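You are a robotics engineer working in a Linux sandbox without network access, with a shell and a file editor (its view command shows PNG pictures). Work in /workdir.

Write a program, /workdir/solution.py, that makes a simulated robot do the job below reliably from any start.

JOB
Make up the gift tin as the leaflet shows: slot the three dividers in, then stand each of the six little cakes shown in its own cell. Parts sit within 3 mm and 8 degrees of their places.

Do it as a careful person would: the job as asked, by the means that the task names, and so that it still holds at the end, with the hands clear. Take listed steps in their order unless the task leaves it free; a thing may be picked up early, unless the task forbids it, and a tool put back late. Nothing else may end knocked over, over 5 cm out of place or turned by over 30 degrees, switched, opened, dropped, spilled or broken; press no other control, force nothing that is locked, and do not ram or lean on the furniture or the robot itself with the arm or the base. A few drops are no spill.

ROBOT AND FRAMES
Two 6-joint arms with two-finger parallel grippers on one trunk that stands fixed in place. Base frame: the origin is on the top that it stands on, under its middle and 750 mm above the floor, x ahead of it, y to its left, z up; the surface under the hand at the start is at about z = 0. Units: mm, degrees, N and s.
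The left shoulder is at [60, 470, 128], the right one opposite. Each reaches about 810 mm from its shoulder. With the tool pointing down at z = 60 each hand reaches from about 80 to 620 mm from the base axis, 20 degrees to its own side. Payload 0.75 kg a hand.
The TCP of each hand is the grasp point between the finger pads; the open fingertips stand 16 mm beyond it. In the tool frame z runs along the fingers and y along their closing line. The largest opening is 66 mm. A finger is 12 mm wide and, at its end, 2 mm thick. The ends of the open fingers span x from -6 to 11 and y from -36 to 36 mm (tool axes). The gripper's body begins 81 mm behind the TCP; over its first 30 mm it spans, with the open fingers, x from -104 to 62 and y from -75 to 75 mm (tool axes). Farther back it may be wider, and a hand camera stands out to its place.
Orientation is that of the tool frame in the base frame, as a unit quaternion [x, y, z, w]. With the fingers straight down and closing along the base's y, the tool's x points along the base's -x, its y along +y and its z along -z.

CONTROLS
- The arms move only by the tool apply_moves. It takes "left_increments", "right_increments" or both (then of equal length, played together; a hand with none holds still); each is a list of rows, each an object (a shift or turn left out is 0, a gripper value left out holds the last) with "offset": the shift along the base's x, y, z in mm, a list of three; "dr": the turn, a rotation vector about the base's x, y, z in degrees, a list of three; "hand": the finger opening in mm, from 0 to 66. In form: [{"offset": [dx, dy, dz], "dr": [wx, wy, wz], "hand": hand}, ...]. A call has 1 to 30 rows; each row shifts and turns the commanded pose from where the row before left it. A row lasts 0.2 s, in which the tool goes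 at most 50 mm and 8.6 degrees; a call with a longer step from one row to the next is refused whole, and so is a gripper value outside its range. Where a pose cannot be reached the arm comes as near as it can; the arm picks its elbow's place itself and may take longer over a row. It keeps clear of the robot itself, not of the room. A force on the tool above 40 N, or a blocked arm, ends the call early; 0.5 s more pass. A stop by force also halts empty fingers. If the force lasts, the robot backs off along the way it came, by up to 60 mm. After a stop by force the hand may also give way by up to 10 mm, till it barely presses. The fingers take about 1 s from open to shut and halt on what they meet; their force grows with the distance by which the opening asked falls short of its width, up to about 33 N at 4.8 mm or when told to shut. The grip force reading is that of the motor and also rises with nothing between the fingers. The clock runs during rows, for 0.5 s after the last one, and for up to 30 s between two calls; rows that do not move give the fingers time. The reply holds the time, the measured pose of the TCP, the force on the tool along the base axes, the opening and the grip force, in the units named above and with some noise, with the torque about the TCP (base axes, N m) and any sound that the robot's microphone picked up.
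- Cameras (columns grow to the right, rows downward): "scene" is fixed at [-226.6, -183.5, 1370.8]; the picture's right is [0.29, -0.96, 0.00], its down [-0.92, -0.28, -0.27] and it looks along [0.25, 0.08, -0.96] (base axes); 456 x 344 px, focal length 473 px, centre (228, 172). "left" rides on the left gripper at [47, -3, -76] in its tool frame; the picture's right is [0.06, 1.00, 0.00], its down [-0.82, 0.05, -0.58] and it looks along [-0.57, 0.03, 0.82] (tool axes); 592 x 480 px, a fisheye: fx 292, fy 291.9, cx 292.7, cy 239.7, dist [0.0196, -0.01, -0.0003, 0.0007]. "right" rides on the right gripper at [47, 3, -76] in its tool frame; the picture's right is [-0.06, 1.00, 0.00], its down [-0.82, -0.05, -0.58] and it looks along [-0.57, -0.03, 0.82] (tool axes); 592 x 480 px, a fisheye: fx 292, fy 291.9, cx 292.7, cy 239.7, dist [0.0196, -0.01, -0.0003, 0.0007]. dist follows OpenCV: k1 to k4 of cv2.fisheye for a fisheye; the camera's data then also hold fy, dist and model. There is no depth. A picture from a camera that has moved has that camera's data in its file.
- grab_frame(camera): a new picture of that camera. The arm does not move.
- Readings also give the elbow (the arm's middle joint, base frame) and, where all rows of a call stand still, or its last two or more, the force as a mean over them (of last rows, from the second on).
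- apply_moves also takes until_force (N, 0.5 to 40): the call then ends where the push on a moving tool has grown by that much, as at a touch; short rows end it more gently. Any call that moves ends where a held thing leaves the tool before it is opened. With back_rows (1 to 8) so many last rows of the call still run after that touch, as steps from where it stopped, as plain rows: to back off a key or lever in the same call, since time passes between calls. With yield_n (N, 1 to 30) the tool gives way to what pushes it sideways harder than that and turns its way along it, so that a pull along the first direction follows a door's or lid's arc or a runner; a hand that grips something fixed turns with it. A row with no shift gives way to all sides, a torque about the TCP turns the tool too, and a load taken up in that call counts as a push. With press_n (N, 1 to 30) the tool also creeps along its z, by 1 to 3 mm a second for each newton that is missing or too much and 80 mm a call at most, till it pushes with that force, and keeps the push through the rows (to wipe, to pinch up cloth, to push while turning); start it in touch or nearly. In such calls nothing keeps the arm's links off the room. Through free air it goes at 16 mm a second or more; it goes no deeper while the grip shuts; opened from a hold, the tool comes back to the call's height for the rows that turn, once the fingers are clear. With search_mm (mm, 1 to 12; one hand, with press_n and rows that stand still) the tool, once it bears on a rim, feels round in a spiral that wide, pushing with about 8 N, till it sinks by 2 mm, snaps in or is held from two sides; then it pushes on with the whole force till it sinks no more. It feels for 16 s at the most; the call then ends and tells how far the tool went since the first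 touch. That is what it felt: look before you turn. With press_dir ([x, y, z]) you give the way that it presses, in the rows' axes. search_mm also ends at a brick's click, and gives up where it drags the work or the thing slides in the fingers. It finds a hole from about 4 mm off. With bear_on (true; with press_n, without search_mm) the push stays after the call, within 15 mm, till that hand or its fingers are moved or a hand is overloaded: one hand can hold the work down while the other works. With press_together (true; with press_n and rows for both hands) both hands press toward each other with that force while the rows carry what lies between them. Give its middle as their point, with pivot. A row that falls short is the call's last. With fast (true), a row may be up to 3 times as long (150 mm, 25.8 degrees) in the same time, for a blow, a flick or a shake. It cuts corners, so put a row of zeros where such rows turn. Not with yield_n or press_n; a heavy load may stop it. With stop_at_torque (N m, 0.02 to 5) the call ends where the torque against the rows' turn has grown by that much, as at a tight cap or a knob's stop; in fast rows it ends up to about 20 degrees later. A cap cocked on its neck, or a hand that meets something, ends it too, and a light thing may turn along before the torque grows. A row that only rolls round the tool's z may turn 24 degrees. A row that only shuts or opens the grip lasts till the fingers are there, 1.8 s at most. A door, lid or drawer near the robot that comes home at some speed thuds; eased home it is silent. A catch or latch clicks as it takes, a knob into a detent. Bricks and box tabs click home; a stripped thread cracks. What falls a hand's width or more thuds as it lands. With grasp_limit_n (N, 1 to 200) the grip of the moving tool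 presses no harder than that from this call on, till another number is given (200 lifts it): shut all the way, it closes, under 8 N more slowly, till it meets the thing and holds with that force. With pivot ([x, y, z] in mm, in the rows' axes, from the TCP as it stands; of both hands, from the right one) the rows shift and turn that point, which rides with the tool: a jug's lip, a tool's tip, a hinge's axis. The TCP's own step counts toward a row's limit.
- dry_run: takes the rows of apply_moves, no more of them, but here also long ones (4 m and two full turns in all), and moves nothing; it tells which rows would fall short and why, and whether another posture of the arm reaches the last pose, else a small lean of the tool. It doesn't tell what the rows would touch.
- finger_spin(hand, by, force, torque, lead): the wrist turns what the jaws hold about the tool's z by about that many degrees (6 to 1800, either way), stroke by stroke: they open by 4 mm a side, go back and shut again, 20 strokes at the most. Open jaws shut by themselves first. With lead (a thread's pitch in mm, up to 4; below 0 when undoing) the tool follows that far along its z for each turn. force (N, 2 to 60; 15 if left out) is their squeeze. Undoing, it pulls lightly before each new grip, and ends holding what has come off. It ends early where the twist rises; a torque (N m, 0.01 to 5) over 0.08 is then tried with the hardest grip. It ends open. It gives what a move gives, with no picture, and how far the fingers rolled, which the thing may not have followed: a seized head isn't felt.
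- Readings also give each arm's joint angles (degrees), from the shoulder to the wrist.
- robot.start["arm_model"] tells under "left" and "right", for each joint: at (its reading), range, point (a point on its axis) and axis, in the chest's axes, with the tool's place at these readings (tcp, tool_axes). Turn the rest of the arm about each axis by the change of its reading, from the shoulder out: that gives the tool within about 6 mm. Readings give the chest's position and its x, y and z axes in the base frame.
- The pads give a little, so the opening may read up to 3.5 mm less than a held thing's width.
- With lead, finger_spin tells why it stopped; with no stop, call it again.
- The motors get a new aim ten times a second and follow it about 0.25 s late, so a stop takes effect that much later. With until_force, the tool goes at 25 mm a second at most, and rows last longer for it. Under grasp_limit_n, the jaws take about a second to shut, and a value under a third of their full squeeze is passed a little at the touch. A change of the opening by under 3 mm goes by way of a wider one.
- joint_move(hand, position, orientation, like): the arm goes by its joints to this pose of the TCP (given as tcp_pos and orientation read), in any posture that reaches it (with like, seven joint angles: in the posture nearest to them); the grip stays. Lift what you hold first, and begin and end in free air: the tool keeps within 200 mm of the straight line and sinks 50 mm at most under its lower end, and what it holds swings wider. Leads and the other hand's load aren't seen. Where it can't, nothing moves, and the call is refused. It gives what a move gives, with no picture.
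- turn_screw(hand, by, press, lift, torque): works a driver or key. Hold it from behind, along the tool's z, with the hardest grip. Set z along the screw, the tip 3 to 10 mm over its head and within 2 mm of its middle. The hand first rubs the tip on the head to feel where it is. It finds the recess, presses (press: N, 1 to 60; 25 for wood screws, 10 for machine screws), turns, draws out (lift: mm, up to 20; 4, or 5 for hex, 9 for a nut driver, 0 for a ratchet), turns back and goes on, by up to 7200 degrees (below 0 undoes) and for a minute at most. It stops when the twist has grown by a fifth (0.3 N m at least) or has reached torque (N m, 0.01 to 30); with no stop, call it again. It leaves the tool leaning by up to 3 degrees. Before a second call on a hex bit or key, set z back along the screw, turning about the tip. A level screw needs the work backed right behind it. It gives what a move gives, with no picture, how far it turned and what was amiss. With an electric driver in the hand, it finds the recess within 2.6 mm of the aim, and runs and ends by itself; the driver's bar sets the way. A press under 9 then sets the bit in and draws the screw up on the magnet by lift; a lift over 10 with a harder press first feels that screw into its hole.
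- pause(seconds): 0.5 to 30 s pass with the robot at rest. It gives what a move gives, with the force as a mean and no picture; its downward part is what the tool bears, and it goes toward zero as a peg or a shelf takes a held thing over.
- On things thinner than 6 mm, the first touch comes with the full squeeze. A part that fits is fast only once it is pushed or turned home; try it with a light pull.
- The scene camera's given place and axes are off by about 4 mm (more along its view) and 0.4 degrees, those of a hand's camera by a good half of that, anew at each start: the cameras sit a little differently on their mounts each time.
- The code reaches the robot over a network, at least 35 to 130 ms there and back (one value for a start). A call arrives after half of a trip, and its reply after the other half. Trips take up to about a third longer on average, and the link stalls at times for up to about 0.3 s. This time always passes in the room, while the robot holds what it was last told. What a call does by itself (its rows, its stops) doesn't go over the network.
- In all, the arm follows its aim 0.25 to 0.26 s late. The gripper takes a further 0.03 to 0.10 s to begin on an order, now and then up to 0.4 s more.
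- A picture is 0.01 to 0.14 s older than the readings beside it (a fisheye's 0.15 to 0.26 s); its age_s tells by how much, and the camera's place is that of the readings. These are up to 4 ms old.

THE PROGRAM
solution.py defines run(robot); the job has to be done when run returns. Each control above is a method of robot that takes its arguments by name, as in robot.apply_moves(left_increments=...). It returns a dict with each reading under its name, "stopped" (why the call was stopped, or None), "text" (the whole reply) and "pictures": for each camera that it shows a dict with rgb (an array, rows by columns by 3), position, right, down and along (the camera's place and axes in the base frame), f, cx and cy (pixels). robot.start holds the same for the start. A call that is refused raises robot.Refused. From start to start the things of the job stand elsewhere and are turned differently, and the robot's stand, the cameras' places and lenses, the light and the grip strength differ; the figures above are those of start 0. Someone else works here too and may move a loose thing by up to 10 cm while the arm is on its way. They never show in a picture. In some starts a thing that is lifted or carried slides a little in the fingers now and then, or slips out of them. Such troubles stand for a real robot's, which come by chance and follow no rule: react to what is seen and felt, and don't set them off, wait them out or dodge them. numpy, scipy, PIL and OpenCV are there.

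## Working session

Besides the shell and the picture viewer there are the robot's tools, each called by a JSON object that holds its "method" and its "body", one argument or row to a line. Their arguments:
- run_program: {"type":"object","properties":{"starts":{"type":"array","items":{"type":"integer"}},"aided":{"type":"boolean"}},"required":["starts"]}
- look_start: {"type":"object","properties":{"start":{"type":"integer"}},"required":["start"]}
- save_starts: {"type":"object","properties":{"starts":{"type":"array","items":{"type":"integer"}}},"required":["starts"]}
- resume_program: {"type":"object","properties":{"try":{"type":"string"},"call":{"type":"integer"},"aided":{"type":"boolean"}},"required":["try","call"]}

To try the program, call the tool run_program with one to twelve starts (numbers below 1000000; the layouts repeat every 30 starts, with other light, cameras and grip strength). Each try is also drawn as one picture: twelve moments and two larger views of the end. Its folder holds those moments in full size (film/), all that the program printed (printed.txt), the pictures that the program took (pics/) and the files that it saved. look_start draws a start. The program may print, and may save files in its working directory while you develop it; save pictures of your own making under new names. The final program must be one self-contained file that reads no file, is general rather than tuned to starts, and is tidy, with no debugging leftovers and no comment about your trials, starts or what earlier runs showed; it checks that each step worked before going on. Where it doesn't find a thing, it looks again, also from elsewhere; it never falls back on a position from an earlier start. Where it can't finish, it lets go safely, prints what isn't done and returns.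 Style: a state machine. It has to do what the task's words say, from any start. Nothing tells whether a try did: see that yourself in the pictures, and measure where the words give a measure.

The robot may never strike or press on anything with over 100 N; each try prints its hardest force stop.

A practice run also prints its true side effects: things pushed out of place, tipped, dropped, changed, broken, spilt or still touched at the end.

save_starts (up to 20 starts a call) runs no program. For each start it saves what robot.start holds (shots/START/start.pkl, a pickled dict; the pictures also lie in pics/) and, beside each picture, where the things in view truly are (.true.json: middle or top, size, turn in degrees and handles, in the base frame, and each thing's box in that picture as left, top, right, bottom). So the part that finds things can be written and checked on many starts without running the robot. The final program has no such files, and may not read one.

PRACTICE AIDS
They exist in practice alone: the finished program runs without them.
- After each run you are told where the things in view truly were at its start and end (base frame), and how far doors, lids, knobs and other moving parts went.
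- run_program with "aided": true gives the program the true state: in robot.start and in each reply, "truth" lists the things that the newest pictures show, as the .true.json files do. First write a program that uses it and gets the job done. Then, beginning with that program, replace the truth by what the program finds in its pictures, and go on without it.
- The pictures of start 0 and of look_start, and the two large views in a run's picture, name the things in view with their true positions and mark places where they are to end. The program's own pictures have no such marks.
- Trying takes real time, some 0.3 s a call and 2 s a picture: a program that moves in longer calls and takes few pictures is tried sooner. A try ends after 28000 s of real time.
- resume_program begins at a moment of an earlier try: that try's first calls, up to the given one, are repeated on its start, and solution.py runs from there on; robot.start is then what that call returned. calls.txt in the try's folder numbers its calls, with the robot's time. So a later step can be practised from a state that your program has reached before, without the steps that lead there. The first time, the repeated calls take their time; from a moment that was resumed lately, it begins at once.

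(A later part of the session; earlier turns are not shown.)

```bash
cd /workdir && cat src/45_parts.py
```

```text
# ---------------------------------------------------------------- the parts

# The fingers come with one of the gapes beyond the part's width, shut to an opening with a force in N, and let go
# by a gape again. They are sure to have the part if they stay farther apart than felt.
Handling = namedtuple("Handling", "gapes shut force felt release")


class Part:
    """A loose thing with its pose, None while unknown, and its place in the tin, None if it stays out."""

    def __init__(self, name, body, points, width):
        self.name, self.body, self.points, self.width = name, body, points, width
        self.pose = self.place = None
        self.placed = False
        self.spins = (0, 180)  # turns about its z after which it looks the same

    @property
    def solid(self):
        return self.body.carried_by(self.pose)


class Divider(Part):
    """Its x runs along it and its z up."""

    handling = Handling(gapes=(26, 14), shut=0, force=200, felt=0.5, release=12)

    def __init__(self, name, length, place):
        body = Solid(Pose(), np.array([length / 2, 1.1, 13]))
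        super().__init__(name, body, body.skin(14), 2)
        self.length, self.place = length, place

    def outline(self, eye):
        edges = []
        for one, two in itertools.combinations([X, Y, Z, -X, -Y, -Z], 2):
            middle, along = (one + two) * self.body.half, np.cross(one, two) * (self.body.half - 0.8)
            if one @ two == 0 and ((eye - middle) @ one) * ((eye - middle) @ two) < 0:
                line = middle - along, middle + along, one + two
                edges.append(straight_edges([line], gold_edge, 3 if along[0] else 1.2, gap=2))
        return edges

    def guesses(self, view):
        gold = cv2.morphologyEx((is_card(view.smooth) * view.usable > 0.5).astype(np.uint8), cv2.MORPH_CLOSE, disc(5))
        for contour in cv2.findContours(gold, cv2.RETR_EXTERNAL, cv2.CHAIN_APPROX_NONE)[0]:
            flat = view.at_height(contour[:, 0], 27)[:, :2].astype(np.float32)
            middle, sides, yaw = cv2.minAreaRect(flat)
            whole = view.shows(contour + ring(3, 0, 8)[:, :2]).all()
            if whole and abs(max(sides) - self.length) < 22 and min(sides) < 40:
                yield Pose((*middle, BOARD_TOP + 13), turn(Z * (yaw + 90 * (sides[0] < sides[1]))))

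    def fit(self, views, start, screens, prior, reaches):
        match = match_edges([view.sighting(self.outline, start.moved, screens) for view in views], prior, reaches)
        trace('  divider', match.x, match.found, match.sought)
        return match.share / 0.45, start.moved(match.x)

    def find(self, views, start, screens, supports):
        return self.fit(views, start, screens, spread(6, 6, 1.5, 1, 1, 4), (16, 10, 6, 4, 3))

    def track(self, views, start, screens, supports):
        return self.fit(views, start, screens, spread(2, 3, 0.4, 0.3, 0.3, 1.5), (14, 8, 4, 3))

    def track_held(self, views, start, screens):
        return self.fit(views, start, screens, spread(3, 0.4, 3, 0.5, 3, 0.6), (14, 8, 4, 3))

    def misfit(self, goal):
        """The farthest that an end is from its place."""
        ends = goal.to_local(self.pose.to_world(np.outer((-0.5, 0.5), X * self.length)))
        return np.linalg.norm((np.abs(ends) - X * self.length / 2) * (1, 1, 0.6), axis=1).max()

    def grips(self):
        """Tool poses in the divider's frame, each with its awkwardness."""
        return [(abs(along) / 40 + abs(lean) / 15, pointing_down((along, 0, 3), yaw, lean) @ Pose(-TIP))
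                for along in (0, -22, 22, -32, 32, -55, 55) for yaw in (0, 180) for lean in (0, -10, 10, -20, 20)
                if abs(along) < self.length / 3]


def lathe(profile):
    return np.vstack([ring(radius, height - CAKE_MIDDLE) for radius, height in profile])


def cap(centre, lowest):
    return [(15.75 * math.cos(angle), centre + 15.75 * math.sin(angle)) for angle in np.radians(range(lowest, 91, 13))]


def zigzag():
    """The piping on a fondant, in pixels of half a millimetre."""
    along = np.linspace(-10.3, 10.3, 300)
    curve = np.c_[-8.5 * np.sin(along * np.pi / 4.55), along]
    spots = lattice(np.arange(-9, 9.1, 0.5), np.arange(-10.5, 10.6, 0.5))
    return np.exp(-np.square(spots[:, :, None] - curve).sum(-1).min(-1) / 1.5).astype(np.float32)


CAKE_MIDDLE = 16.0  # a cake's origin, over its bottom
CUP = lathe([(13.5, 0), (17, 10)])
BALL = lathe(cap(17.2, -27))
DOME = lathe([(15.7, 10)] + cap(14.3, -1))
MACARON = lathe([(16.3, 10), (16.3, 25.5), (14.5, 28.5), (11, 30)])
FONDANT = np.vstack([lathe([(8, 10), (8, 28), (6, 30)])[::2] + (x, y, 0) for x in (-6, 6) for y in (-6, 6)])
ZIGZAG = zigzag()

# Colours are (log red/green, log blue/green): as printed on the leaflet, and as iced, with its leeway.
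Flavour = namedtuple("Flavour", "shape printed colour leeway brightness")
FLAVOURS = {
    "pink fondant": Flavour(FONDANT, (0.26, 0.1), (0.29, 0.12), (0.2, 0.16), (55, 400)),
    "lemon fondant": Flavour(FONDANT, (0.05, -0.69), (0.07, -1.15), (0.2, 0.52), (45, 400)),
    "chocolate truffle": Flavour(BALL, (0.21, -0.1), (0.36, -0.22), (0.125, 0.16), (20, 125)),
    "coconut ball": Flavour(BALL, (-0.06, -0.08), (-0.07, -0.03), (0.08, 0.06), (80, 400)),
    "green macaron": Flavour(MACARON, (-0.32, -0.66), (-0.32, -0.62), (0.17, 0.3), (45, 400)),
    "purple macaron": Flavour(MACARON, (0.2, 0.45), (0.23, 0.56), (0.2, 0.26), (45, 400)),
    "raspberry dome": Flavour(DOME, (0.86, 0.07), (1.15, 0.05), (0.62, 0.55), (35, 400)),
    "apricot dome": Flavour(DOME, (0.42, -0.7), (0.46, -0.9), (0.24, 0.46), (45, 400)),
}


class Crop:
    """The part of a view around a place, resampled in mm on a plane that faces the camera."""

    GRID = lattice(*2 * [np.linspace(-30, 30, 51)], [0])[:, :, 0]
    DIRECTIONS = ring(1, 0)[:, :2]
    REACHES = (DIRECTIONS @ GRID[..., :2].reshape(-1, 2).T).astype(np.float32)

    def __init__(self, view, place, screens):
        self.frame = facing(place, view.camera.p - place)
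        self.distance = math.dist(view.camera.p, place)
        grid = self.frame.to_world(self.GRID)
        self.rgb = cv2.GaussianBlur(view.sample(view.project(grid)), (0, 0), 0.6)
        self.open = view.sees(grid, screens)
        self.cluttered = hidden(screens, view.camera.p, 2 * grid - view.camera.p)

    def silhouette(self, points, softness):
        """How much of each spot the convex hull of the points covers."""
        local = self.frame.to_local(points)
        flat = local[:, :2] / (1 - local[:, 2:] / self.distance)
        beyond = (self.REACHES - (flat @ self.DIRECTIONS.T).max(0)[:, None].astype(np.float32)).max(0)
        return ramp(beyond, softness, -softness).reshape(self.open.shape)


class Cake(Part):
    """Its z runs from the paper cup to the top; a fondant's piped strokes run along its x."""

    handling = Handling(gapes=(18, 10, 5), shut=30, force=6, felt=31.5, release=5)
    LEANS = (0, -15, 15, -30, 25, 35, -45, -55)
    HELD_AT = TIP - Z * 4.5

    def __init__(self, name):
        self.flavour = FLAVOURS[name]
        shape = self.flavour.shape
        super().__init__(name, Solid(Pose(), (17, 17, 16), True), np.vstack([CUP, shape]), 34)
        self.square = shape is FONDANT
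        if not self.square:
            self.spins = range(0, 360, 15)

    def coloured(self, rgb):
        r, b, v = chroma(rgb)
        (red, blue), (red_leeway, blue_leeway), (dimmest, brightest) = self.flavour[2:]
        off = np.hypot((r - red) / red_leeway, (b - blue) / blue_leeway)
        return ramp(off, 1.25, 0.85) * ramp(v, 0.8 * dimmest, dimmest) * ramp(v, 1.15 * brightest, brightest)

    def guesses(self, view):
        icing = cv2.morphologyEx((self.coloured(view.smooth) * view.usable > 0.5).astype(np.uint8), cv2.MORPH_OPEN, disc(3))
        _, _, stats, centres = cv2.connectedComponentsWithStats(cv2.morphologyEx(icing, cv2.MORPH_CLOSE, disc(7)))
        for pixels, place in zip(stats[1:, cv2.CC_STAT_AREA], view.at_height(centres[1:], 25)):
            if 100 < pixels * (math.dist(place, view.camera.p) / view.focal[0]) ** 2 < 1400:
                yield Pose(place)

    def evidence(self, crop):
        """Where the crop shows this cake's icing and where icing or a paper cup, and how much that counts."""
        icing = ndimage.grey_opening(self.coloured(crop.rgb), 3)
        whole = ndimage.grey_opening(np.maximum(icing, is_cup(crop.rgb)), 2)
        decoration = disc(3 if self.flavour.shape is BALL else 7)
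        icing, whole = (cv2.morphologyEx(layer, cv2.MORPH_CLOSE, decoration) for layer in (icing, whole))
        weight = crop.open * np.clip(whole + is_board(crop.rgb) + is_wood(crop.rgb) + crop.cluttered, 0.3, 1)
        return (icing, whole), (weight, weight * (1 - crop.cluttered * ramp(whole - icing, 0, 0.2)))

    def draw(self, crop, pose, softness):
        """The evidence that the cake would give in this pose."""
        icing, cup = (crop.silhouette(pose.to_world(points), softness) for points in (self.flavour.shape, CUP))
        from_above = crop.frame.R[:, 2] @ pose.R[:, 2] > 0
        return np.array([icing if from_above else icing * (1 - cup), np.minimum(icing + cup, 1)])

    def fit(self, crops, start, supports, free=False):
        """Shift a pose, and if free also turn it, till the cake looks as the crops show it and rests on something."""
        seen, weights = np.swapaxes([self.evidence(crop) for crop in crops], 0, 1)
        steps = np.eye(6)[[True, True, True, free, free, self.square]]
        feet = self.points if free or start.tilt > 1 else -CAKE_MIDDLE * Z[None]

        def misses(x, softness):
            pose = start.moved(x @ steps)
            miss = (np.array([self.draw(crop, pose, softness) for crop in crops]) - seen) * weights
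            miss[:, 1] *= np.where(miss[:, 1] > 0, 1.2, 0.8)  # other things are dark too
            return np.r_[miss.ravel(), x / 12, 5 * clearance(supports, pose.to_world(feet)) if supports else x / 2]

        x = np.zeros(len(steps))
        for softness in (5, 4, 4, 3, 3, 2, 2, 1.5, 1.5):
            miss = misses(x, softness)
            slopes = np.array([misses(x + step, softness) - miss for step in np.eye(len(x)) / 10]) * 10
            x -= np.linalg.solve(slopes @ slopes.T, slopes @ miss)
        pose = start.moved(x @ steps)
        drawn = np.array([self.draw(crop, pose, 1.5) * crop.open for crop in crops])
        iced = (drawn * seen)[:, 0].sum() / (drawn[:, 0].sum() + 10)
        return (1 - np.square(misses(x, 1.5)).sum() / (drawn.sum() + 1)) * min(2 * iced, 1) / 0.7, pose

    def find(self, views, start, screens, supports):
        crops = [Crop(view, start.p, screens) for view in views]
        quality, pose = max((self.fit(crops, Pose(start.p).spun(yaw), supports) for yaw in (0, 45)[:1 + self.square]), key=first)
        fits = [(quality + 0.043, self.turned_to_piping(views, pose))]
        if quality < 1.36:
            lying = [Pose(start.p, turn(Z * yaw) @ turn(Y * 95)) for yaw in range(0, 360, 90)]
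            fits += [self.fit(crops, guess, supports, free=True) for guess in [pose] + lying]
        trace('  cake', self.name, len(views), *(f'{0.7 * q:.3f}/{p.tilt:.0f}' for q, p in fits))
        return max(fits, key=first)

    def track(self, views, start, screens, supports):
        quality, pose = self.fit([Crop(view, start.p, screens) for view in views], start, supports)
        return quality, self.turned_to_piping(views, Pose(pose.p, start.R))

    def track_held(self, views, start, screens):
        """By its outline midway between the fingers, as a soft cake's sides give under them."""
        across = views[0].camera.R[:, 0] @ start.R
        points = self.flavour.shape

        def icing_edge(inside, outside):
            return self.coloured(inside) * np.maximum(1 - self.coloured(outside), brighter(outside, inside))

        def outline(eye):
            local = facing(eye, -eye).to_local(points)
            hull = points[cv2.convexHull(np.float32(local[:, :2] / local[:, 2:]), returnPoints=False)[:, 0]]
            edge = straight_edges(zip(hull, np.roll(hull, 1, 0), hull), icing_edge, 1)
            return [edge.where(np.abs(edge.points @ across) < 9)]

        match = match_edges([views[0].sighting(outline, lambda x: start @ Pose(x), screens)],
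                            4 * (np.eye(3) - 0.98 * np.outer(across, across)), (16, 8, 4))
        trace('  held', match.x, match.found, match.sought)
        return match.share / 0.25, start @ Pose(match.x)

    def turned_to_piping(self, views, pose):
        if not self.square or pose.tilt > 10:
            return pose
        top = lattice(*2 * [np.arange(-15, 15.1, 0.5)], [14.5])[:, :, 0]

        def likeness(yaw):
            faces = (view.sample(view.project(pose.spun(yaw).to_world(top)))[..., 1] for view in views)
            return sum(np.abs(cv2.matchTemplate(face, ZIGZAG, cv2.TM_CCOEFF_NORMED)).max() ** 2 for face in faces)

        rough = max(range(-90, 90, 6), key=likeness)
        return pose.spun(max(range(rough - 4, rough + 5), key=likeness))

    def misfit(self, goal):
        """The distance from its place, or the like for a turn: 8 degrees count as 3 mm."""
        twist = wrap(heading(self.pose.R[:, 0]) - heading(goal.R[:, 0]), 180) * self.square
        return max(math.dist(self.pose.p, goal.p), math.hypot(twist, self.pose.tilt) * 3 / 8)

    def grips(self):
        """Tool poses in the cake's frame, each with its awkwardness. A tipped cake is best taken across its axis."""
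        tipped = self.pose.tilt > (45 if self.square else 5)
        level = Pose(self.pose.p).spun(heading(self.pose.R[:, 2 if tipped else 0]))
        return [(abs(lean) / 25 + (3 * (yaw % 90 > 0) + (yaw % 180 > 0)) * tipped,
                 self.pose.inverse() @ level @ pointing_down((0, 0, 0), yaw, lean) @ Pose(-self.HELD_AT))
                for yaw in range(0, 360, 90 if self.square else 15) for lean in self.LEANS]
```

```bash
cd /workdir && cat src/50_scene.py src/60_moves.py
```

```text
# ---------------------------------------------------------------- the scene

class Scene:
    """What is known of where things are. The board, as first seen, fixes the frame."""

    def __init__(self, robot):
        readings = dict(robot.start)
        self.robot = robot
        self.arms = [Arm(robot, side, readings) for side in ("left", "right")]
        self.board = self.tin = self.leaflet = None
        self.tin_doubt = spread(4, 4, 3)
        self.stand = Pose()
        self.dividers = [Divider("long divider", 176, LONG_SLOT)] + [Divider("short divider", 117, slot) for slot in SHORT_SLOTS]
        self.cakes = [Cake(name) for name in FLAVOURS]
        self.clips = {}

    def other(self, arm):
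        return self.arms[arm is self.arms[0]]

    def arms_by_nearness(self, place):
        return sorted(self.arms, key=lambda arm: math.dist(arm.linkage.shoulder, place))

    def furniture(self):
        """The stand, the arms' bases, and the leaflet or, till it is found, all the room that it may take."""
        leaflets = [self.leaflet] if self.leaflet else [self.board @ Pose((BOARD_HALF[0], y, 0)) for y in (-400, 0, 400)]
        groups = [(STAND, self.stand)] + [(LEAFLET, pose) for pose in leaflets]
        groups += [(ARM_BASE, Pose(arm.linkage.shoulder * (1, 1, 0))) for arm in self.arms]
        return [solid.carried_by(pose) for solids, pose in groups for solid in solids]

    def parts(self, but=None):
        return [part for part in self.dividers + self.cakes if part.pose and part is not but]

    def screens(self, but=None):
        """All that stands on the table or the board."""
        tin = [solid.carried_by(self.tin) for solid in [TIN_BASE] + TIN_WALLS]
        return self.furniture() + tin + [part.solid for part in self.parts(but)]

    def solids(self, but=None):
        return [*ROOM, BOARD.carried_by(self.board), *self.clips.values()] + self.screens(but)

    def overview(self):
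        return View(self.robot.grab_frame(camera="scene")["pictures"]["scene"])

    def find_board(self, view):
        _, board = view.find_pattern([(is_board(view.smooth) - is_wood(view.smooth), (0, 0), BOARD_HALF)],
                                     (270, 0, BOARD_TOP), 300, range(-45, 46, 3), 8)
        match = match_edges([view.sighting(board_outline, board.slid)], spread(15, 15, 3), (12, 6, 3))
        if match.share > 0.3:
            self.board = board.slid(match.x)
        return match.share > 0.3

    def find_tin(self, view):
        rgb = view.smooth
        green = is_tin(rgb) * ramp(chroma(rgb)[0], -0.12, -0.2)
        score, tin = view.find_pattern([(is_lining(rgb) * ramp(rgb.max(-1), 100, 130) - 4 * green, (0, 0), (50, 80)),
                                        (5 * green - is_board(rgb) - is_wood(rgb), (0, 0), (64, 93))],
                                       self.board.p + Z * 22, 130, range(-90, 90, 5), 3)
        if score > 0.9:
            self.move_tin(tin)
            self.tin_doubt = spread(4, 4, 3)
        return score > 0.9

    def find_stand(self, views):
        match = match_edges([view.sighting(stand_outline, lambda x: Pose((*x, 0))) for view in views], spread(8, 8), (20, 10, 5, 3))
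        self.stand = Pose((*match.x, 0))
        trace('stand', match.x, match.found, match.sought)

    def find_leaflet(self, views):
        paper = is_paper(views[-1].smooth) - is_wood(views[-1].smooth) - is_board(views[-1].smooth)
        score, foot = views[-1].find_pattern([(paper, (12, 0), (8, SHEET_HALF)), (-paper, (-8, 0), (8, SHEET_HALF))],
                                             self.board.to_world(X * 170), 220, range(-20, 21, 2))
        match = match_edges([view.sighting(lambda eye: [SHEET_EDGES], lambda x: foot.slid(x) @ SHEET) for view in views],
                            spread(10, 20, 3), (30, 20, 10, 5, 3))
        trace('leaflet', score, foot, match.x, match.found, match.sought)
        if score > 1.2 and match.share > 0.6:
            self.leaflet = foot.slid(match.x)

    def read_panel(self, view):
        """The cakes that the leaflet shows in the six cells, or None if they can't be told."""
        shown = []
        for cell in CELLS:
            spots = (np.vstack([ring(radius, 0) for radius in (5, 8, 11)]) + cell.p * (1, 1, 0)) * PANEL_SCALE
            pixels = view.project((self.leaflet @ PANEL).to_world(spots))
            colours = view.sample(pixels)
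            colour = chroma(np.median(colours[colours.sum(1) >= np.median(colours.sum(1))], 0))[:2]
            off, cake = min(((math.dist(colour, cake.flavour.printed), cake) for cake in self.cakes), key=first)
            trace('  panel', cake.name, off)
            if off > 0.22 or cake in shown or not view.shows(pixels).all():
                return None
            shown.append(cake)
        return shown

    def look(self, *arms):
        """Take a picture with each hand, and learn from them where the hands and the tin truly are."""
        views = [arm.photograph() for arm in arms]
        tools = [arm.pose for arm in arms]
        blocks = [np.arange(6) + 3 + 6 * k for k in range(len(arms))]
        for arm in self.arms:
            if arm.held:
                arm.held.pose = arm.load
        screens = self.furniture() + [part.solid for part in self.parts()]

        def sightings(arm, view, tool, block):
            def seen(x):
                return (tool.nudged(x[block]) @ arm.mount).inverse()

            arm.mask_gripper(view)
            view.screens = self.other(arm).solids()
            return [Sighting(view, board_outline, lambda x: seen(x) @ self.board, screens),
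                    Sighting(view, tin_outline, lambda x: seen(x) @ self.tin.slid(x), screens)]

        prior = linalg.block_diag(self.tin_doubt, *(arm.calibration.doubt(arm.joints) for arm in arms))
        unsure = np.sqrt(np.diag(prior).max())
        match = match_edges(sum(map(sightings, arms, views, tools, blocks), []), prior,
                            (45, 30, 15, 6, 3) if unsure > 3.5 else (16, 8, 4, 3))
        trace('look', ''.join(a.side[0] for a in arms), match.x, match.found, match.sought)
        if match.found[1::2].sum() < 0.2 * match.sought[1::2].sum() - 10:
            raise TinMoved("the tin is not where it was")
        self.move_tin(self.tin.slid(match.x))
        self.tin_doubt = np.linalg.inv(match.information + match.stiffness)[:3, :3] + spread(0.2, 0.2, 0.08)
        for arm, view, tool, block in zip(arms, views, tools, blocks):
            information, pull = match.about(block)
            true = tool.nudged(match.x[block])
            arm.calibration.learn(arm.joints, information, pull + information @ (true.step_from(arm.reading) - match.x[block]))
            view.camera = true @ arm.mount
        return views

    def move_tin(self, pose):
        for part in self.parts():
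            if part.placed:
                part.pose = pose @ self.tin.inverse() @ part.pose
        self.tin = pose

    def locate(self, part, views):
        """Find a part in the views, where it was or else anywhere. It is lost if it should be seen and isn't."""
        screens = self.screens(part)

        def showing(pose):
            return [view for view in views if math.dist(view.camera.p, pose.p) < 420
                    and view.sees(pose.to_world(part.points), screens).mean() > 0.6]

        def fitted(pose):
            return part.find(showing(pose), pose, screens, self.solids(part))

        if part.pose and not showing(part.pose):
            return
        fits = [fitted(part.pose) if part.pose else (0, None)]
        taken = [other.pose for other in self.parts(part)]
        for guess in (guess for view in views if fits[0][0] < 1.15 for guess in part.guesses(view)):
            if all(math.dist(guess.p, pose.p) > 15 for pose in taken) and math.dist(guess.p, self.board.p) < 500 and showing(guess):
                fits.append(fitted(guess))
                taken.append(guess)
        quality, pose = max(fits, key=first)
        if part.pose or pose: trace(' locate', part.name, part.pose, '->', pose, float(quality))
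        part.pose = pose if quality > 1 else None

    def locate_loose(self, views, but=None):
        for part in self.dividers + self.cakes:
            if not part.placed and part is not but:
                self.locate(part, views)

    def misfit(self, part):
        return part.misfit(self.tin @ part.place)

    def track(self, part, views, held=False):
        """Follow a part through a small move; tells whether it was found."""
        if held:
            quality, pose = part.track_held(views, part.pose, self.screens(part))
        else:
            quality, pose = part.track(views, part.pose, self.screens(part), self.solids(part))
        trace(' track', part.name, pose, pose.step_from(part.pose), quality)
        if quality > 1:
            part.pose = pose
        return quality > 1


# ---------------------------------------------------------------- planning moves

# grip is the tool's pose in the part's frame. The part goes from source to goal, which is in the tin's frame if in_tin.
Plan = namedtuple("Plan", "arm grip opening source goal in_tin")

HOVER = 32.0  # how far back along the fingers the hand stops before and after a grip


def hovering(tool, distance=HOVER):
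    return tool @ Pose(-Z * distance)


class Planner:
    """Chooses routes, viewpoints and grips that keep the arms clear of the scene."""

    def __init__(self, scene):
        self.scene = scene

    @staticmethod
    def room(arm, q, opening, solids):
        """The least gap around the hand, less an allowance for its less well known parts."""
        tool, tips = arm.pose_at(q), finger_skin(opening)
        if arm.held:
            tips = np.vstack([tips, arm.grip.to_local(arm.held.points)])
        return min(clearance(solids, tool.to_world(tips)), clearance(solids, tool.to_world(HAND_SKIN)) - 4,
                   clearance(solids, arm.forearm(q).to_world(FOREARM_SKIN)) - 15)

    def obstacles(self, arm):
        return self.scene.solids(arm.held) + self.scene.other(arm).solids()

    def route(self, arm, goal):
        """Postures that lead to a tool pose, with more room the farther they are from its ends; None if there are none."""
        solids, here = self.obstacles(arm), arm.pose
        start, end = arm.joints, arm.solve(goal)
        ends = [(pose.p, self.room(arm, q, arm.opening, solids)) for pose, q in ((here, start), (goal, end))]

        def raised(pose, height):
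            return np.clip(arm.solve(pose.shifted(Z * max(height - pose.p[2], 0))), *arm.linkage.limits.T)

        def drawn_in(q):
            return np.r_[q[0], -6, 95, 0, 80, q[5]]

        def between(a, b):
            length = math.dist(arm.linkage.tool(a).p, arm.linkage.tool(b).p)
            return list(np.linspace(a, b, int(max(length / 28, np.abs(b - a).max() / 7)) + 2)[1:])

        def free(q):
            needed = min(20, *(room + 0.2 * math.dist(place, arm.pose_at(q).p) for place, room in ends))
            return self.room(arm, q, arm.opening, solids) > needed - 2

        inside = [drawn_in(start), drawn_in(end)]
        for height, detour in ((0, []), (90, []), (170, []), (90, inside), (170, inside), (120, [arm.solve(arm.home)])):
            corners = [start, raised(here, height), *detour, raised(goal, height), end]
            path = sum((between(a, b) for a, b in zip(corners, corners[1:]) if b is end or np.abs(b - a).max() > 0.1), [])
            if all(map(free, path)):
                return path
        return None

    def travel(self, arm, goal):
        path = self.route(arm, goal)
        if path is None:
            raise Trouble(f"no free way for the {arm.side} arm")
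        arm.follow(path)

    def park(self, arm):
        if np.linalg.norm(arm.home.step_from(arm.pose)) > 30:
            self.travel(arm, arm.home)

    def aim(self, arm, points, distance, dislike, but=None):
        """Bring a hand's camera to where it sees the points; dislike rates the direction from them to it."""
        middle = points.mean(0)
        solids = self.obstacles(arm)
        screens = self.scene.screens(but) + self.scene.other(arm).solids()
        here, options = arm.joints, []
        for yaw, lean, off_axis, farther in itertools.product(range(0, 360, 15), (25, 10, -5, -20, -35, -50), (8, 22), (1, 1.3)):
            axes = pointing_down(middle, yaw, lean).R
            back = -axes @ turn(Y * -off_axis)[:, 2]
            tool = Pose(middle + back * distance * farther - axes @ arm.mount.p, axes)
            q = arm.linkage.joints(tool)
            if arm.linkage.margin(q) > 4:
                framed = arm.last_view.shows(arm.last_view.pixels((tool @ arm.mount).to_local(points)))
                options.append((dislike(back) + 10 * (1 - framed.mean()) + 2 * farther + np.abs(q - here).max() / 200, tool))

        @functools.cache
        def hindrance(tool):
            if self.room(arm, arm.solve(tool), arm.opening, solids) < 25:
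                return math.inf
            return 10 * hidden(screens, (tool @ arm.mount).p, points).mean()

        for _ in range(6):
            cost, tool = cheapest(options, hindrance)
            path = tool and self.route(arm, tool)
            trace(' aim', arm.side, middle, float(cost), tool, bool(path))
            if path:
                arm.follow(path)
                return True
            options = [option for option in options if tool and math.dist(option[1].p, tool.p) > 50]
        return False

    def choose(self, part, goals):
        """The easiest Plan that takes the part to one of goals(arm, grip): (cost, pose, in_tin) each."""
        solids, known = self.scene.solids(part), {}

        def strain(arm, tool, opening):
            key = arm.side, opening, *np.round(tool.p / 2), *np.round(30 * tool.R.ravel())
            if key not in known:
                postures = [arm.solve(pose) for pose in (tool, hovering(tool), tool.shifted(Z * 40))]
                margin = min(map(arm.linkage.margin, postures))
                room = min(self.room(arm, q, opening, solids) for q in postures) if margin > 0 else 0
                roll = np.abs(postures[0][[3, 5]]).sum()
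                known[key] = 8 / room + 2 * ramp(margin, 15, 0) + roll / 200 if room > 0.5 else math.inf
            return known[key]

        best = math.inf, None
        for (awkward, grip), arm in itertools.product(sorted(part.grips(), key=first), self.scene.arms):
            if awkward < best[0]:
                taking, opening = cheapest([(0.7 * k, part.width + gape) for k, gape in enumerate(part.handling.gapes)],
                                           lambda opening: strain(arm, part.pose @ grip, opening))
                if awkward + taking < best[0]:
                    putting, goal = cheapest(goals(arm, grip), lambda goal: strain(
                        arm, (self.scene.tin if goal[1] else Pose()) @ goal[0] @ grip, part.width + part.handling.release))
                    if awkward + taking + putting < best[0]:
                        best = awkward + taking + putting, Plan(arm, grip, opening, part.pose, *goal)
        trace(' choose', part.name, float(best[0]), len(known))
        return best[1]

    def into(self, part, place):
        return self.choose(part, lambda arm, grip: [(0, (place.spun(angle), True)) for angle in part.spins])

    def free_spots(self, cake):
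        """A few roomy spots on the board or the table, well off the board's edge, each with its cost."""
        scene, spots = self.scene, []
        things = scene.screens(cake) + list(scene.clips.values())
        for x, y in itertools.product(range(-260, 101, 20), range(-300, 301, 20)):
            inside = min(BOARD_HALF[0] - abs(x), BOARD_HALF[1] - abs(y))
            spot = scene.board.to_world((x, y, BOARD_TOP * (inside > 0)))
            room = clearance(things, spot[None] + Z * CAKE_MIDDLE, 80)
            if abs(inside) >= 30 and room > 38 and TIN_BASE.carried_by(scene.tin).distance(spot) > 0 and spot[0] > 30:
                spots.append((100 / room + 0.5 * (inside < 0) + math.dist(spot, cake.pose.p) / 300, spot))
        chosen = []
        for cost, spot in sorted(spots, key=first):
            if all(math.dist(spot, other) > 70 for _, other in chosen):
                chosen.append((cost, spot))
        return chosen[:5]

    def aside(self, cake):
        """A plan that stands a cake on a free spot, or else lays it there with its top toward the arm."""
        spots = self.free_spots(cake)

        def goals(arm, grip):
            for lean in cake.LEANS:
                level = Pose(R=pointing_down((0, 0, 0), 0, lean).R @ grip.R.T)
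                if level.tilt < 22 or abs(level.tilt - cake.pose.tilt) < 8:
                    height = -level.to_world(cake.points)[:, 2].min()
                    for (cost, spot), yaw in itertools.product(spots, range(0, 360, 30)):
                        goal = Pose(spot + Z * height, turn(Z * yaw) @ level.R)
                        askew = abs(wrap(heading(goal.R[:, 2]) - heading(arm.linkage.shoulder - spot)))
                        yield cost + (level.tilt / 6 if level.tilt < 22 else 14 + askew / 20), (goal, False)

        return self.choose(cake, goals)
```

```bash
cd /workdir && cat src/70_job.py src/dev_head.py src/dev_main.py
```

```text
# ---------------------------------------------------------------- the job

class State(Enum):
    PREPARE = auto()
    SURVEY = auto()
    READ_LEAFLET = auto()
    NEXT_PART = auto()
    FIND = auto()
    CHECK_FIT = auto()
    CHOOSE_GRIP = auto()
    PICK = auto()
    CARRY = auto()
    SLOT_IN = auto()
    SET_DOWN = auto()
    RELEASE = auto()
    FINAL_CHECK = auto()
    RECOVER = auto()
    FIND_TIN = auto()
    GIVE_UP = auto()
    FINISH = auto()
    DONE = auto()


def from_slant(angle):
    """Rates the direction to a camera by how far it is from so many degrees off the vertical."""
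    return lambda back: abs(angle_between(back, Z) - angle) / 10


def from_direction(direction):
    return lambda back: angle_between(back, np.array(direction, float)) / 15


class Job:
    """The state machine. Each state is the method of its name and returns the next state."""

    GOOD_FIT, SUSPECT_FIT = 2.0, 2.6
    PATIENCE = 10  # tries and troubles with one part

    def __init__(self, robot):
        self.robot = robot
        self.scene = Scene(robot)
        self.planner = Planner(self.scene)
        self.order = list(self.scene.dividers)
        self.part = self.plan = None
        self.efforts = Counter()
        self.checked = False

    def run(self):
        state = State.PREPARE
        while state is not State.DONE:
            trace('STATE', state.name, self.part and self.part.name)
            try:
                state = getattr(self, state.name.lower())()
            except (Trouble, self.robot.Refused) as trouble:
                print(f"{state.name.lower()}: {trouble}")
                trace('TROUBLE', trouble)
                state = self.after(state, trouble)
        undone = [part.name for part in self.order if not part.placed] + ["the cakes"] * (len(self.order) == 3)
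        print("Not done: " + ", ".join(undone) if undone else "The gift tin is made up.")

    def after(self, state, trouble):
        self.efforts[self.part] += 1
        if state in (State.GIVE_UP, State.FINISH):
            return State.FINISH if state is State.GIVE_UP else State.DONE
        if self.efforts[self.part] > self.PATIENCE:
            return State.GIVE_UP
        if self.part is None:
            return State.PREPARE
        return State.FIND_TIN if isinstance(trouble, TinMoved) else State.RECOVER

    # ---- getting to know the table

    def prepare(self):
        for arm in self.scene.arms:
            arm.line(arm.home, 40)
            if not arm.find_mount(arm.photograph()):
                raise Trouble(f"the {arm.side} camera does not see its fingers")
            arm.mask_gripper(arm.last_view)
        return State.SURVEY

    def survey(self):
        scene = self.scene
        overview = scene.overview()
        if not (scene.find_board(overview) and scene.find_tin(overview)):
            raise Trouble("the board and the tin are not in sight")
        trace('BOARD', scene.board)
        views = []
        for arm in scene.arms:
            side = np.sign(arm.home.p[1])
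            self.planner.travel(arm, pointing_down(scene.board.to_world((0, side * 200, 200)), -side * 70, 15))
            views += scene.look(arm)
            arm.gain = views[-1].gain
            self.planner.travel(arm, pointing_down(scene.board.to_world((0, side * 120, 190)), -side * 80))
            views += scene.look(arm)
            if self.planner.aim(arm, ring(STAND_RADIUS + 10, 20, 12), 280, from_direction((1, side, 1.5))):
                views += scene.look(arm)
            self.planner.park(arm)
        scene.find_stand(views)
        scene.locate_loose(views)
        return State.READ_LEAFLET

    def read_leaflet(self):
        scene, views = self.scene, []
        for y in (40, -100, 180):
            foot = scene.board.to_world(np.linspace((170, y - 260, 0), (170, y + 260, 0), 15))
            views += self.look_at(foot, 260, from_direction((-1, 0, 1)))
            scene.find_leaflet(views)
            if scene.leaflet:
                panel = (scene.leaflet @ PANEL).to_world([cell.p * (1, 1, 0) for cell in CELLS])
                views += self.look_at(panel, 200, from_direction((-1, 0, 0.7)))
                cakes = scene.read_panel(views[-1])
                if cakes:
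                    for cake, cell in zip(cakes, CELLS):
                        cake.place = cell
                    self.order += cakes
                    return State.NEXT_PART
        raise Trouble("the leaflet can't be read")

    def look_at(self, points, distance, dislike, but=None):
        """A picture by the nearer hand if it can get there, else by the other one, as a list."""
        for arm in self.scene.arms_by_nearness(points.mean(0)):
            self.planner.park(self.scene.other(arm))
            if self.planner.aim(arm, points, distance, dislike, but):
                return self.scene.look(arm)
        return []

    # ---- one part after the other

    def next_part(self):
        for self.part in self.order:
            if not self.part.placed:
                return State.FIND
        return State.FINISH if self.checked else State.FINAL_CHECK

    def find(self):
        """Look closely at the part; if it isn't there, search the table outward from where it was."""
        scene, part = self.scene, self.part
        last_seen = (part.pose or scene.board).p
        spots = scene.board.to_world(lattice((-300, -150, 20), range(-340, 341, 170), [20]).reshape(-1, 3))
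        spots = sorted((spot for spot in spots if spot[0] > -60), key=lambda spot: math.dist(spot, last_seen))
        for spot in [last_seen] + spots:
            if part.pose and self.inspect(part):
                return State.CHECK_FIT
            scene.locate_loose(self.look_at(spot + ring(110, 0, 12), 270, from_slant(10), part))
        raise Trouble(f"the {part.name} is nowhere to be seen")

    def inspect(self, part):
        """Measure a part in two close pictures from different sides, a cake in its cell in one from above."""
        scene, views = self.scene, []
        slant = 45 if isinstance(part, Divider) else 0 if scene.misfit(part) < 6 else 25

        def dislike(back):
            alike = sum(ramp(angle_between(back, view.camera.p - part.pose.p), 45, 0) for view in views)
            return 6 * alike + from_slant(slant)(back) + 3 * abs(back @ part.pose.R[:, 0]) * isinstance(part, Divider)

        for _ in range(4):
            aimed_at = part.pose.p
            views += self.look_at(part.pose.to_world(part.body.skin(40)), 180, dislike, part)
            scene.locate(part, views)
            if not part.pose:
                break
            if math.dist(part.pose.p, aimed_at) > 20:
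                views.clear()
            if len(views) == (2 if slant else 1):
                scene.locate_loose(views, but=part)
                return True
        return False

    def check_fit(self):
        trace('MISFIT', self.part.name, self.scene.misfit(self.part), (self.scene.tin @ self.part.place).inverse() @ self.part.pose)
        self.part.placed = self.scene.misfit(self.part) < self.GOOD_FIT
        if self.part.placed:
            return State.NEXT_PART
        self.efforts[self.part] += 1
        return State.CHOOSE_GRIP if self.efforts[self.part] <= self.PATIENCE else State.GIVE_UP

    def choose_grip(self):
        scene, part = self.scene, self.part
        if isinstance(part, Divider):
            scene.clips.setdefault(part, Solid(part.pose.shifted(-Z * part.pose.p[2]), (part.length / 2, 7, 18)))
            self.plan = self.planner.into(part, part.place)
            if not self.plan and part is scene.dividers[1]:
                self.plan = self.planner.into(part, scene.dividers[2].place)  # the other arm takes it on from there
        else:
            self.plan = part.pose.tilt < 5 and self.planner.into(part, part.place) or self.planner.aside(part)
        if not self.plan:
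            raise Trouble(f"there is no way to take the {part.name}")
        trace('PLAN', self.plan.arm.side, part.pose @ self.plan.grip, self.plan.opening, self.goal @ self.plan.grip, self.goal)
        return State.PICK

    @property
    def goal(self):
        return self.scene.tin @ self.plan.goal if self.plan.in_tin else self.plan.goal

    def pick(self):
        scene, part, (arm, grip, opening, source, *_) = self.scene, self.part, self.plan
        self.checked = False
        self.planner.park(scene.other(arm))
        arm.set_fingers(opening)
        self.planner.travel(arm, hovering(part.pose @ grip, HOVER + 15))
        for _ in range(3):
            arm.settle(hovering(part.pose @ grip), 1.5)
            if not scene.track(part, scene.look(arm)) or math.dist(part.pose.p, source.p) > 8:
                raise Trouble(f"the {part.name} is no longer where it was")
            if math.dist(hovering(part.pose @ grip).p, arm.pose.p) < 3:
                break
        arm.settle(part.pose @ grip, 1.2, 6)
        arm.set_fingers(part.handling.shut, part.handling.force)
        trace('GRIP', arm.opening, arm.readings[arm.side + '_grip_force'], (part.pose @ grip).step_from(arm.pose))
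        if arm.opening > part.width + 5:
            raise Trouble(f"the fingers met something beside the {part.name}")
        offset = arm.pose.to_local(part.pose.p)
        arm.held, arm.grip = part, Pose((offset[0], grip.inverse().p[1], offset[2]), grip.R.T).inverse()
        return State.CARRY

    def holds(self, arm):
        return arm.opening > self.part.handling.felt or self.measure_hold(arm)

    def check_hold(self, *arms):
        if not (self.measure_hold(*arms) or self.holds(arms[0])):
            raise Trouble(f"the {self.part.name} is not in the fingers")

    def measure_hold(self, arm, *watchers):
        """See how the part sits in the fingers now; tells whether it was seen there."""
        views = self.scene.look(arm, *watchers)
        self.part.pose = arm.load
        trace('HELD', self.part.name, arm.opening)
        seen = self.scene.track(self.part, views, held=True)
        arm.grip = self.part.pose.inverse() @ arm.pose
        return seen

    def carry(self):
        arm, part = self.plan.arm, self.part
        arm.line(arm.pose.shifted(Z * max(50 - arm.load.to_world(part.points)[:, 2].min(), 0)), 8)
        if not self.holds(arm):
            raise Trouble(f"the {part.name} did not come along")
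        self.planner.travel(arm, Pose((*self.goal.p[:2], 68), self.goal.R) @ arm.grip)
        return State.SLOT_IN if isinstance(part, Divider) else State.SET_DOWN

    def watch(self, pose):
        """Have the free hand watch the held divider at this pose from the side. Returns the arms that see it."""
        arm, part = self.plan.arm, self.part
        other = self.scene.other(arm)
        part.pose = arm.load
        watching = self.planner.aim(other, pose.to_world(part.body.skin(40)), 220,
                                    lambda back: from_slant(50)(back) + 5 * (1 - abs(back @ pose.R[:, 1])), part)
        return (arm, other) if watching else (arm,)

    def align(self, arms, offset, tolerance):
        """Bring the held part to its goal, moved by offset, by sight."""
        arm = arms[0]
        for attempt in range(5):
            arm.settle(self.goal @ offset @ arm.grip)
            self.check_hold(*arms)
            trace('ALIGN', self.part.misfit(self.goal @ offset), Pose().step_from(self.part.pose.inverse() @ self.goal @ offset))
            if self.part.misfit(self.goal @ offset) < tolerance + 0.2 * attempt:
                return
        raise Trouble(f"the {self.part.name} could not be lined up")

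    def slot_in(self):
        """Dip one end into the tin, ease it against the wall there, then lower the other end and push home."""
        arm, part = self.plan.arm, self.part

        def stage(along, height, dip):
            return Pose((along, 0, height), turn(Y * math.degrees(dip / part.length)))

        def go(*where):
            arm.line(self.goal @ stage(*where) @ arm.grip, 2, touching=where[1] < 20)
            trace(' stage', *where, Pose().step_from(arm.load.inverse() @ self.goal @ stage(*where)))
            return self.goal.to_local(arm.load.p)[0]

        arms = self.watch(self.goal @ stage(0, 33, 0))
        self.check_hold(*arms)
        self.align(arms, stage(-1.5, 33, 7), 1.3)
        along = go(-1.5, 24, 7)
        for _ in range(4):
            if along < 0.2:
                along = go(0.7, 24, 7)
        go(max(along + 0.3, 0.7), 15, 0)
        self.scene.tin_doubt += spread(1, 1, 0.5)
        self.check_hold(*arms)
        trace('DIPPED', part.misfit(self.goal @ stage(0, 15, 0)), Pose().step_from(part.pose.inverse() @ self.goal))
        if part.misfit(self.goal @ stage(0, 15, 0)) > 5:
            raise Trouble(f"the {part.name} caught on the tin")
        go(0, -2, 0)
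        return State.RELEASE

    def set_down(self):
        """Lower the part till it stands; lift it a little and try again while it comes down beside its goal."""
        arm = self.plan.arm
        self.check_hold(arm)
        arm.settle(self.goal.shifted(Z * 32) @ arm.grip, 1.5)
        self.align([arm], Pose(Z * 6 @ self.goal.R), 2)
        for tolerance in (0.8, 1, 1.2, 1.5):
            arm.settle(self.goal.shifted(Z * 4) @ arm.grip, 1.2)
            arm.line(self.goal.shifted(-Z) @ arm.grip, 2, touching=True)
            miss = arm.load.p - self.goal.p
            trace('SEATED', miss)
            if not self.plan.in_tin or math.hypot(*miss[:2]) < tolerance and miss[2] < 2 * tolerance:
                break
        return State.RELEASE

    def release(self):
        arm, part = self.plan.arm, self.part
        arm.set_fingers(part.width + part.handling.release + 12 * (not self.plan.in_tin))
        arm.held = None
        part.pose = self.goal
        self.withdraw(arm)
        return State.FIND

    def withdraw(self, arm):
        """Back an empty hand out along its fingers, and open it once it is clear."""
        if arm.pose.to_world(TIP)[2] < 55:
            back = hovering(arm.pose)
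            arm.line(back.shifted(Z * max(55 - back.to_world(TIP)[2], 0)), 6)
            self.scene.tin_doubt += spread(1, 1, 0.5)
        arm.set_fingers(OPEN)

    def final_check(self):
        """Look at the whole tin from above; what seems to have moved is looked at closely once more."""
        scene = self.scene
        views = self.look_at(scene.tin.to_world([cell.p for cell in CELLS]), 260, from_slant(0))
        for part in self.order:
            scene.locate(part, views)
            part.placed = bool(views and part.pose) and scene.misfit(part) < self.SUSPECT_FIT
            trace('FINAL', part.name, part.pose and scene.misfit(part))
        self.checked = True
        return State.NEXT_PART

    # ---- when something has gone wrong, and the end

    def recover(self):
        for arm in self.scene.arms:
            if arm.held and self.holds(arm):
                return State.CARRY
            self.empty(arm)
        return State.FIND

    def empty(self, arm):
        if arm.held:
            arm.held.pose = Pose((*arm.load.p[:2], 25), arm.load.R)
        arm.held = None
        if arm.opening < OPEN - 3:
            arm.set_fingers(max(arm.opening + 4, self.part.width + self.part.handling.release))
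            self.withdraw(arm)

    def find_tin(self):
        scene = self.scene
        for arm in scene.arms:
            arm.line(arm.pose.shifted(Z * max(90 - arm.pose.p[2], 0)))
            self.planner.park(arm)
        if not scene.find_tin(scene.overview()):
            raise TinMoved("the tin is not in sight")
        self.look_at(scene.tin.to_world(TIN_EDGES[0].points[::8]), 260, from_slant(25))
        return State.RECOVER

    def give_up(self):
        """Put a part that is still held back where it was taken."""
        if self.plan and self.plan.arm.held:
            self.plan = self.plan._replace(goal=self.plan.source, in_tin=False)
            self.carry()
            self.set_down()
            self.release()
        return State.FINISH

    def finish(self):
        for arm in self.scene.arms:
            self.empty(arm)
            if self.scene.tin:
                self.planner.park(arm)
        return State.DONE


def run(robot):
    Job(robot).run()
import pickle as _pickle, time as _time, traceback as _tb
np.set_printoptions(precision=2, suppress=True, linewidth=260)
_DEV = dict(calls=[], views=[], out=None, robot=None, truth={}, now={}, pics=0, snaps=[])
def _fmt(x):
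    if isinstance(x, (float, np.floating)): return '%.2f' % x
    if isinstance(x, Pose): return '<%.1f %.1f %.1f y%.1f t%.1f>' % (*x.p, heading(x.R[:, 0]), x.tilt)
    if isinstance(x, np.ndarray): return '[' + ' '.join(('%.1f' if x.dtype.kind == 'f' else '%d') % v for v in x.ravel()) + ']'
    return str(x)
def trace(*a):
    n = _DEV['robot'].n if _DEV['robot'] else 0
    line = '[%d p%d] ' % (n, _DEV['pics']) + ' '.join(map(_fmt, a))
    if _DEV['out']: _DEV['out'].write(line + '\n'); _DEV['out'].flush()
_vinit = View.__init__
def _view_init(s, picture, gain=None):
    _vinit(s, picture, gain); s.index = picture.get('index')
    if s.index is not None: _DEV['views'].append(s)
View.__init__ = _view_init
_look = Scene.look
def _scene_look(s, *arms):
    views = _look(s, *arms)
    pr = lambda p: p and (p.p, p.R)
    for arm, v in zip(arms, views):
        _DEV['snaps'].append((v.index, dict(board=pr(s.board), tin=pr(s.tin), leaflet=pr(s.leaflet), stand=pr(s.stand), tool=pr(v.camera @ arm.mount.inverse()), opening=arm.opening,
                                            held=arm.held and arm.held.name, grip=pr(arm.grip), parts=[(pr(p.pose), p.placed) for p in s.dividers + s.cakes],
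                                            screens=[(pr(x.pose), x.half, x.round) for x in v.screens])))
    return views
Scene.look = _scene_look
class _Rec:
    def __init__(s, robot):
        s._r = robot; s.start = {k: v for k, v in robot.start.items() if k != 'truth'}; s.Refused = robot.Refused; s.n = 0
        _DEV['calls'].append(('start', {}, s._slim(robot.start)))
    def _slim(s, r):
        r = dict(r)
        if r.get('pictures'): r['pictures'] = {c: {k: v for k, v in p.items() if k != 'rgb'} for c, p in r['pictures'].items()}
        return r
    def __getattr__(s, name):
        if name.startswith('_'): raise AttributeError(name)
        def f(**k):
            s.n += 1
            try:
                r = getattr(s._r, name)(**k)
            except s.Refused as e:
                _DEV['calls'].append((name, k, str(e))); trace('REFUSED', e); raise
            if name == 'grab_frame':
                _DEV['pics'] += 1; r['pictures'][k['camera']]['index'] = _DEV['pics']
            _DEV['calls'].append((name, k, s._slim(r)))
            extra = [l for l in r.get('text', '').split('\n') if not l.startswith(('left_', 'right_', 'time_s', 'chest', 'taken')) and 'joints allow' not in l and l.strip()]
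            if extra: trace('TEXT', ' | '.join(extra)[:500])
            for t in r.get('truth') or []:
                if 'size' in t and name == 'grab_frame':
                    key = (t['name'], tuple(t['centre']), t['yaw'], t['tilt'])
                    if key not in _DEV['truth']:
                        _DEV['truth'][key] = 1; trace('   TRUE', t['name'], np.array(t['centre'], int), int(t['yaw']), t['tilt'])
            return {k: v for k, v in r.items() if k != 'truth'}
        return f
def _dev_run(robot, body, save=True):
    _DEV['out'] = _DEV['out'] or open('trace.txt', 'w'); rec = _DEV['robot'] = _Rec(robot)
    for t in robot.start.get('truth') or []:
        if 'size' in t: _DEV['truth'][(t['name'], tuple(t['centre']), t['yaw'], t['tilt'])] = 1
    t0, c0 = _time.time(), _time.process_time()
    try:
        body(rec)
    except Exception:
        trace(_tb.format_exc()); print(_tb.format_exc()[-900:])
    finally:
        trace('real', _time.time() - t0, 'cpu', _time.process_time() - c0)
        views = {v.index: (v.camera.p, v.camera.R, np.packbits(v.usable), v.gain) for v in _DEV['views']}
        if save: _pickle.dump((_DEV['calls'], views), open('calls.pkl', 'wb')); _pickle.dump(dict(_DEV['snaps']), open('snaps.pkl', 'wb'))
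_run = run
def run(robot): _dev_run(robot, _run)
```

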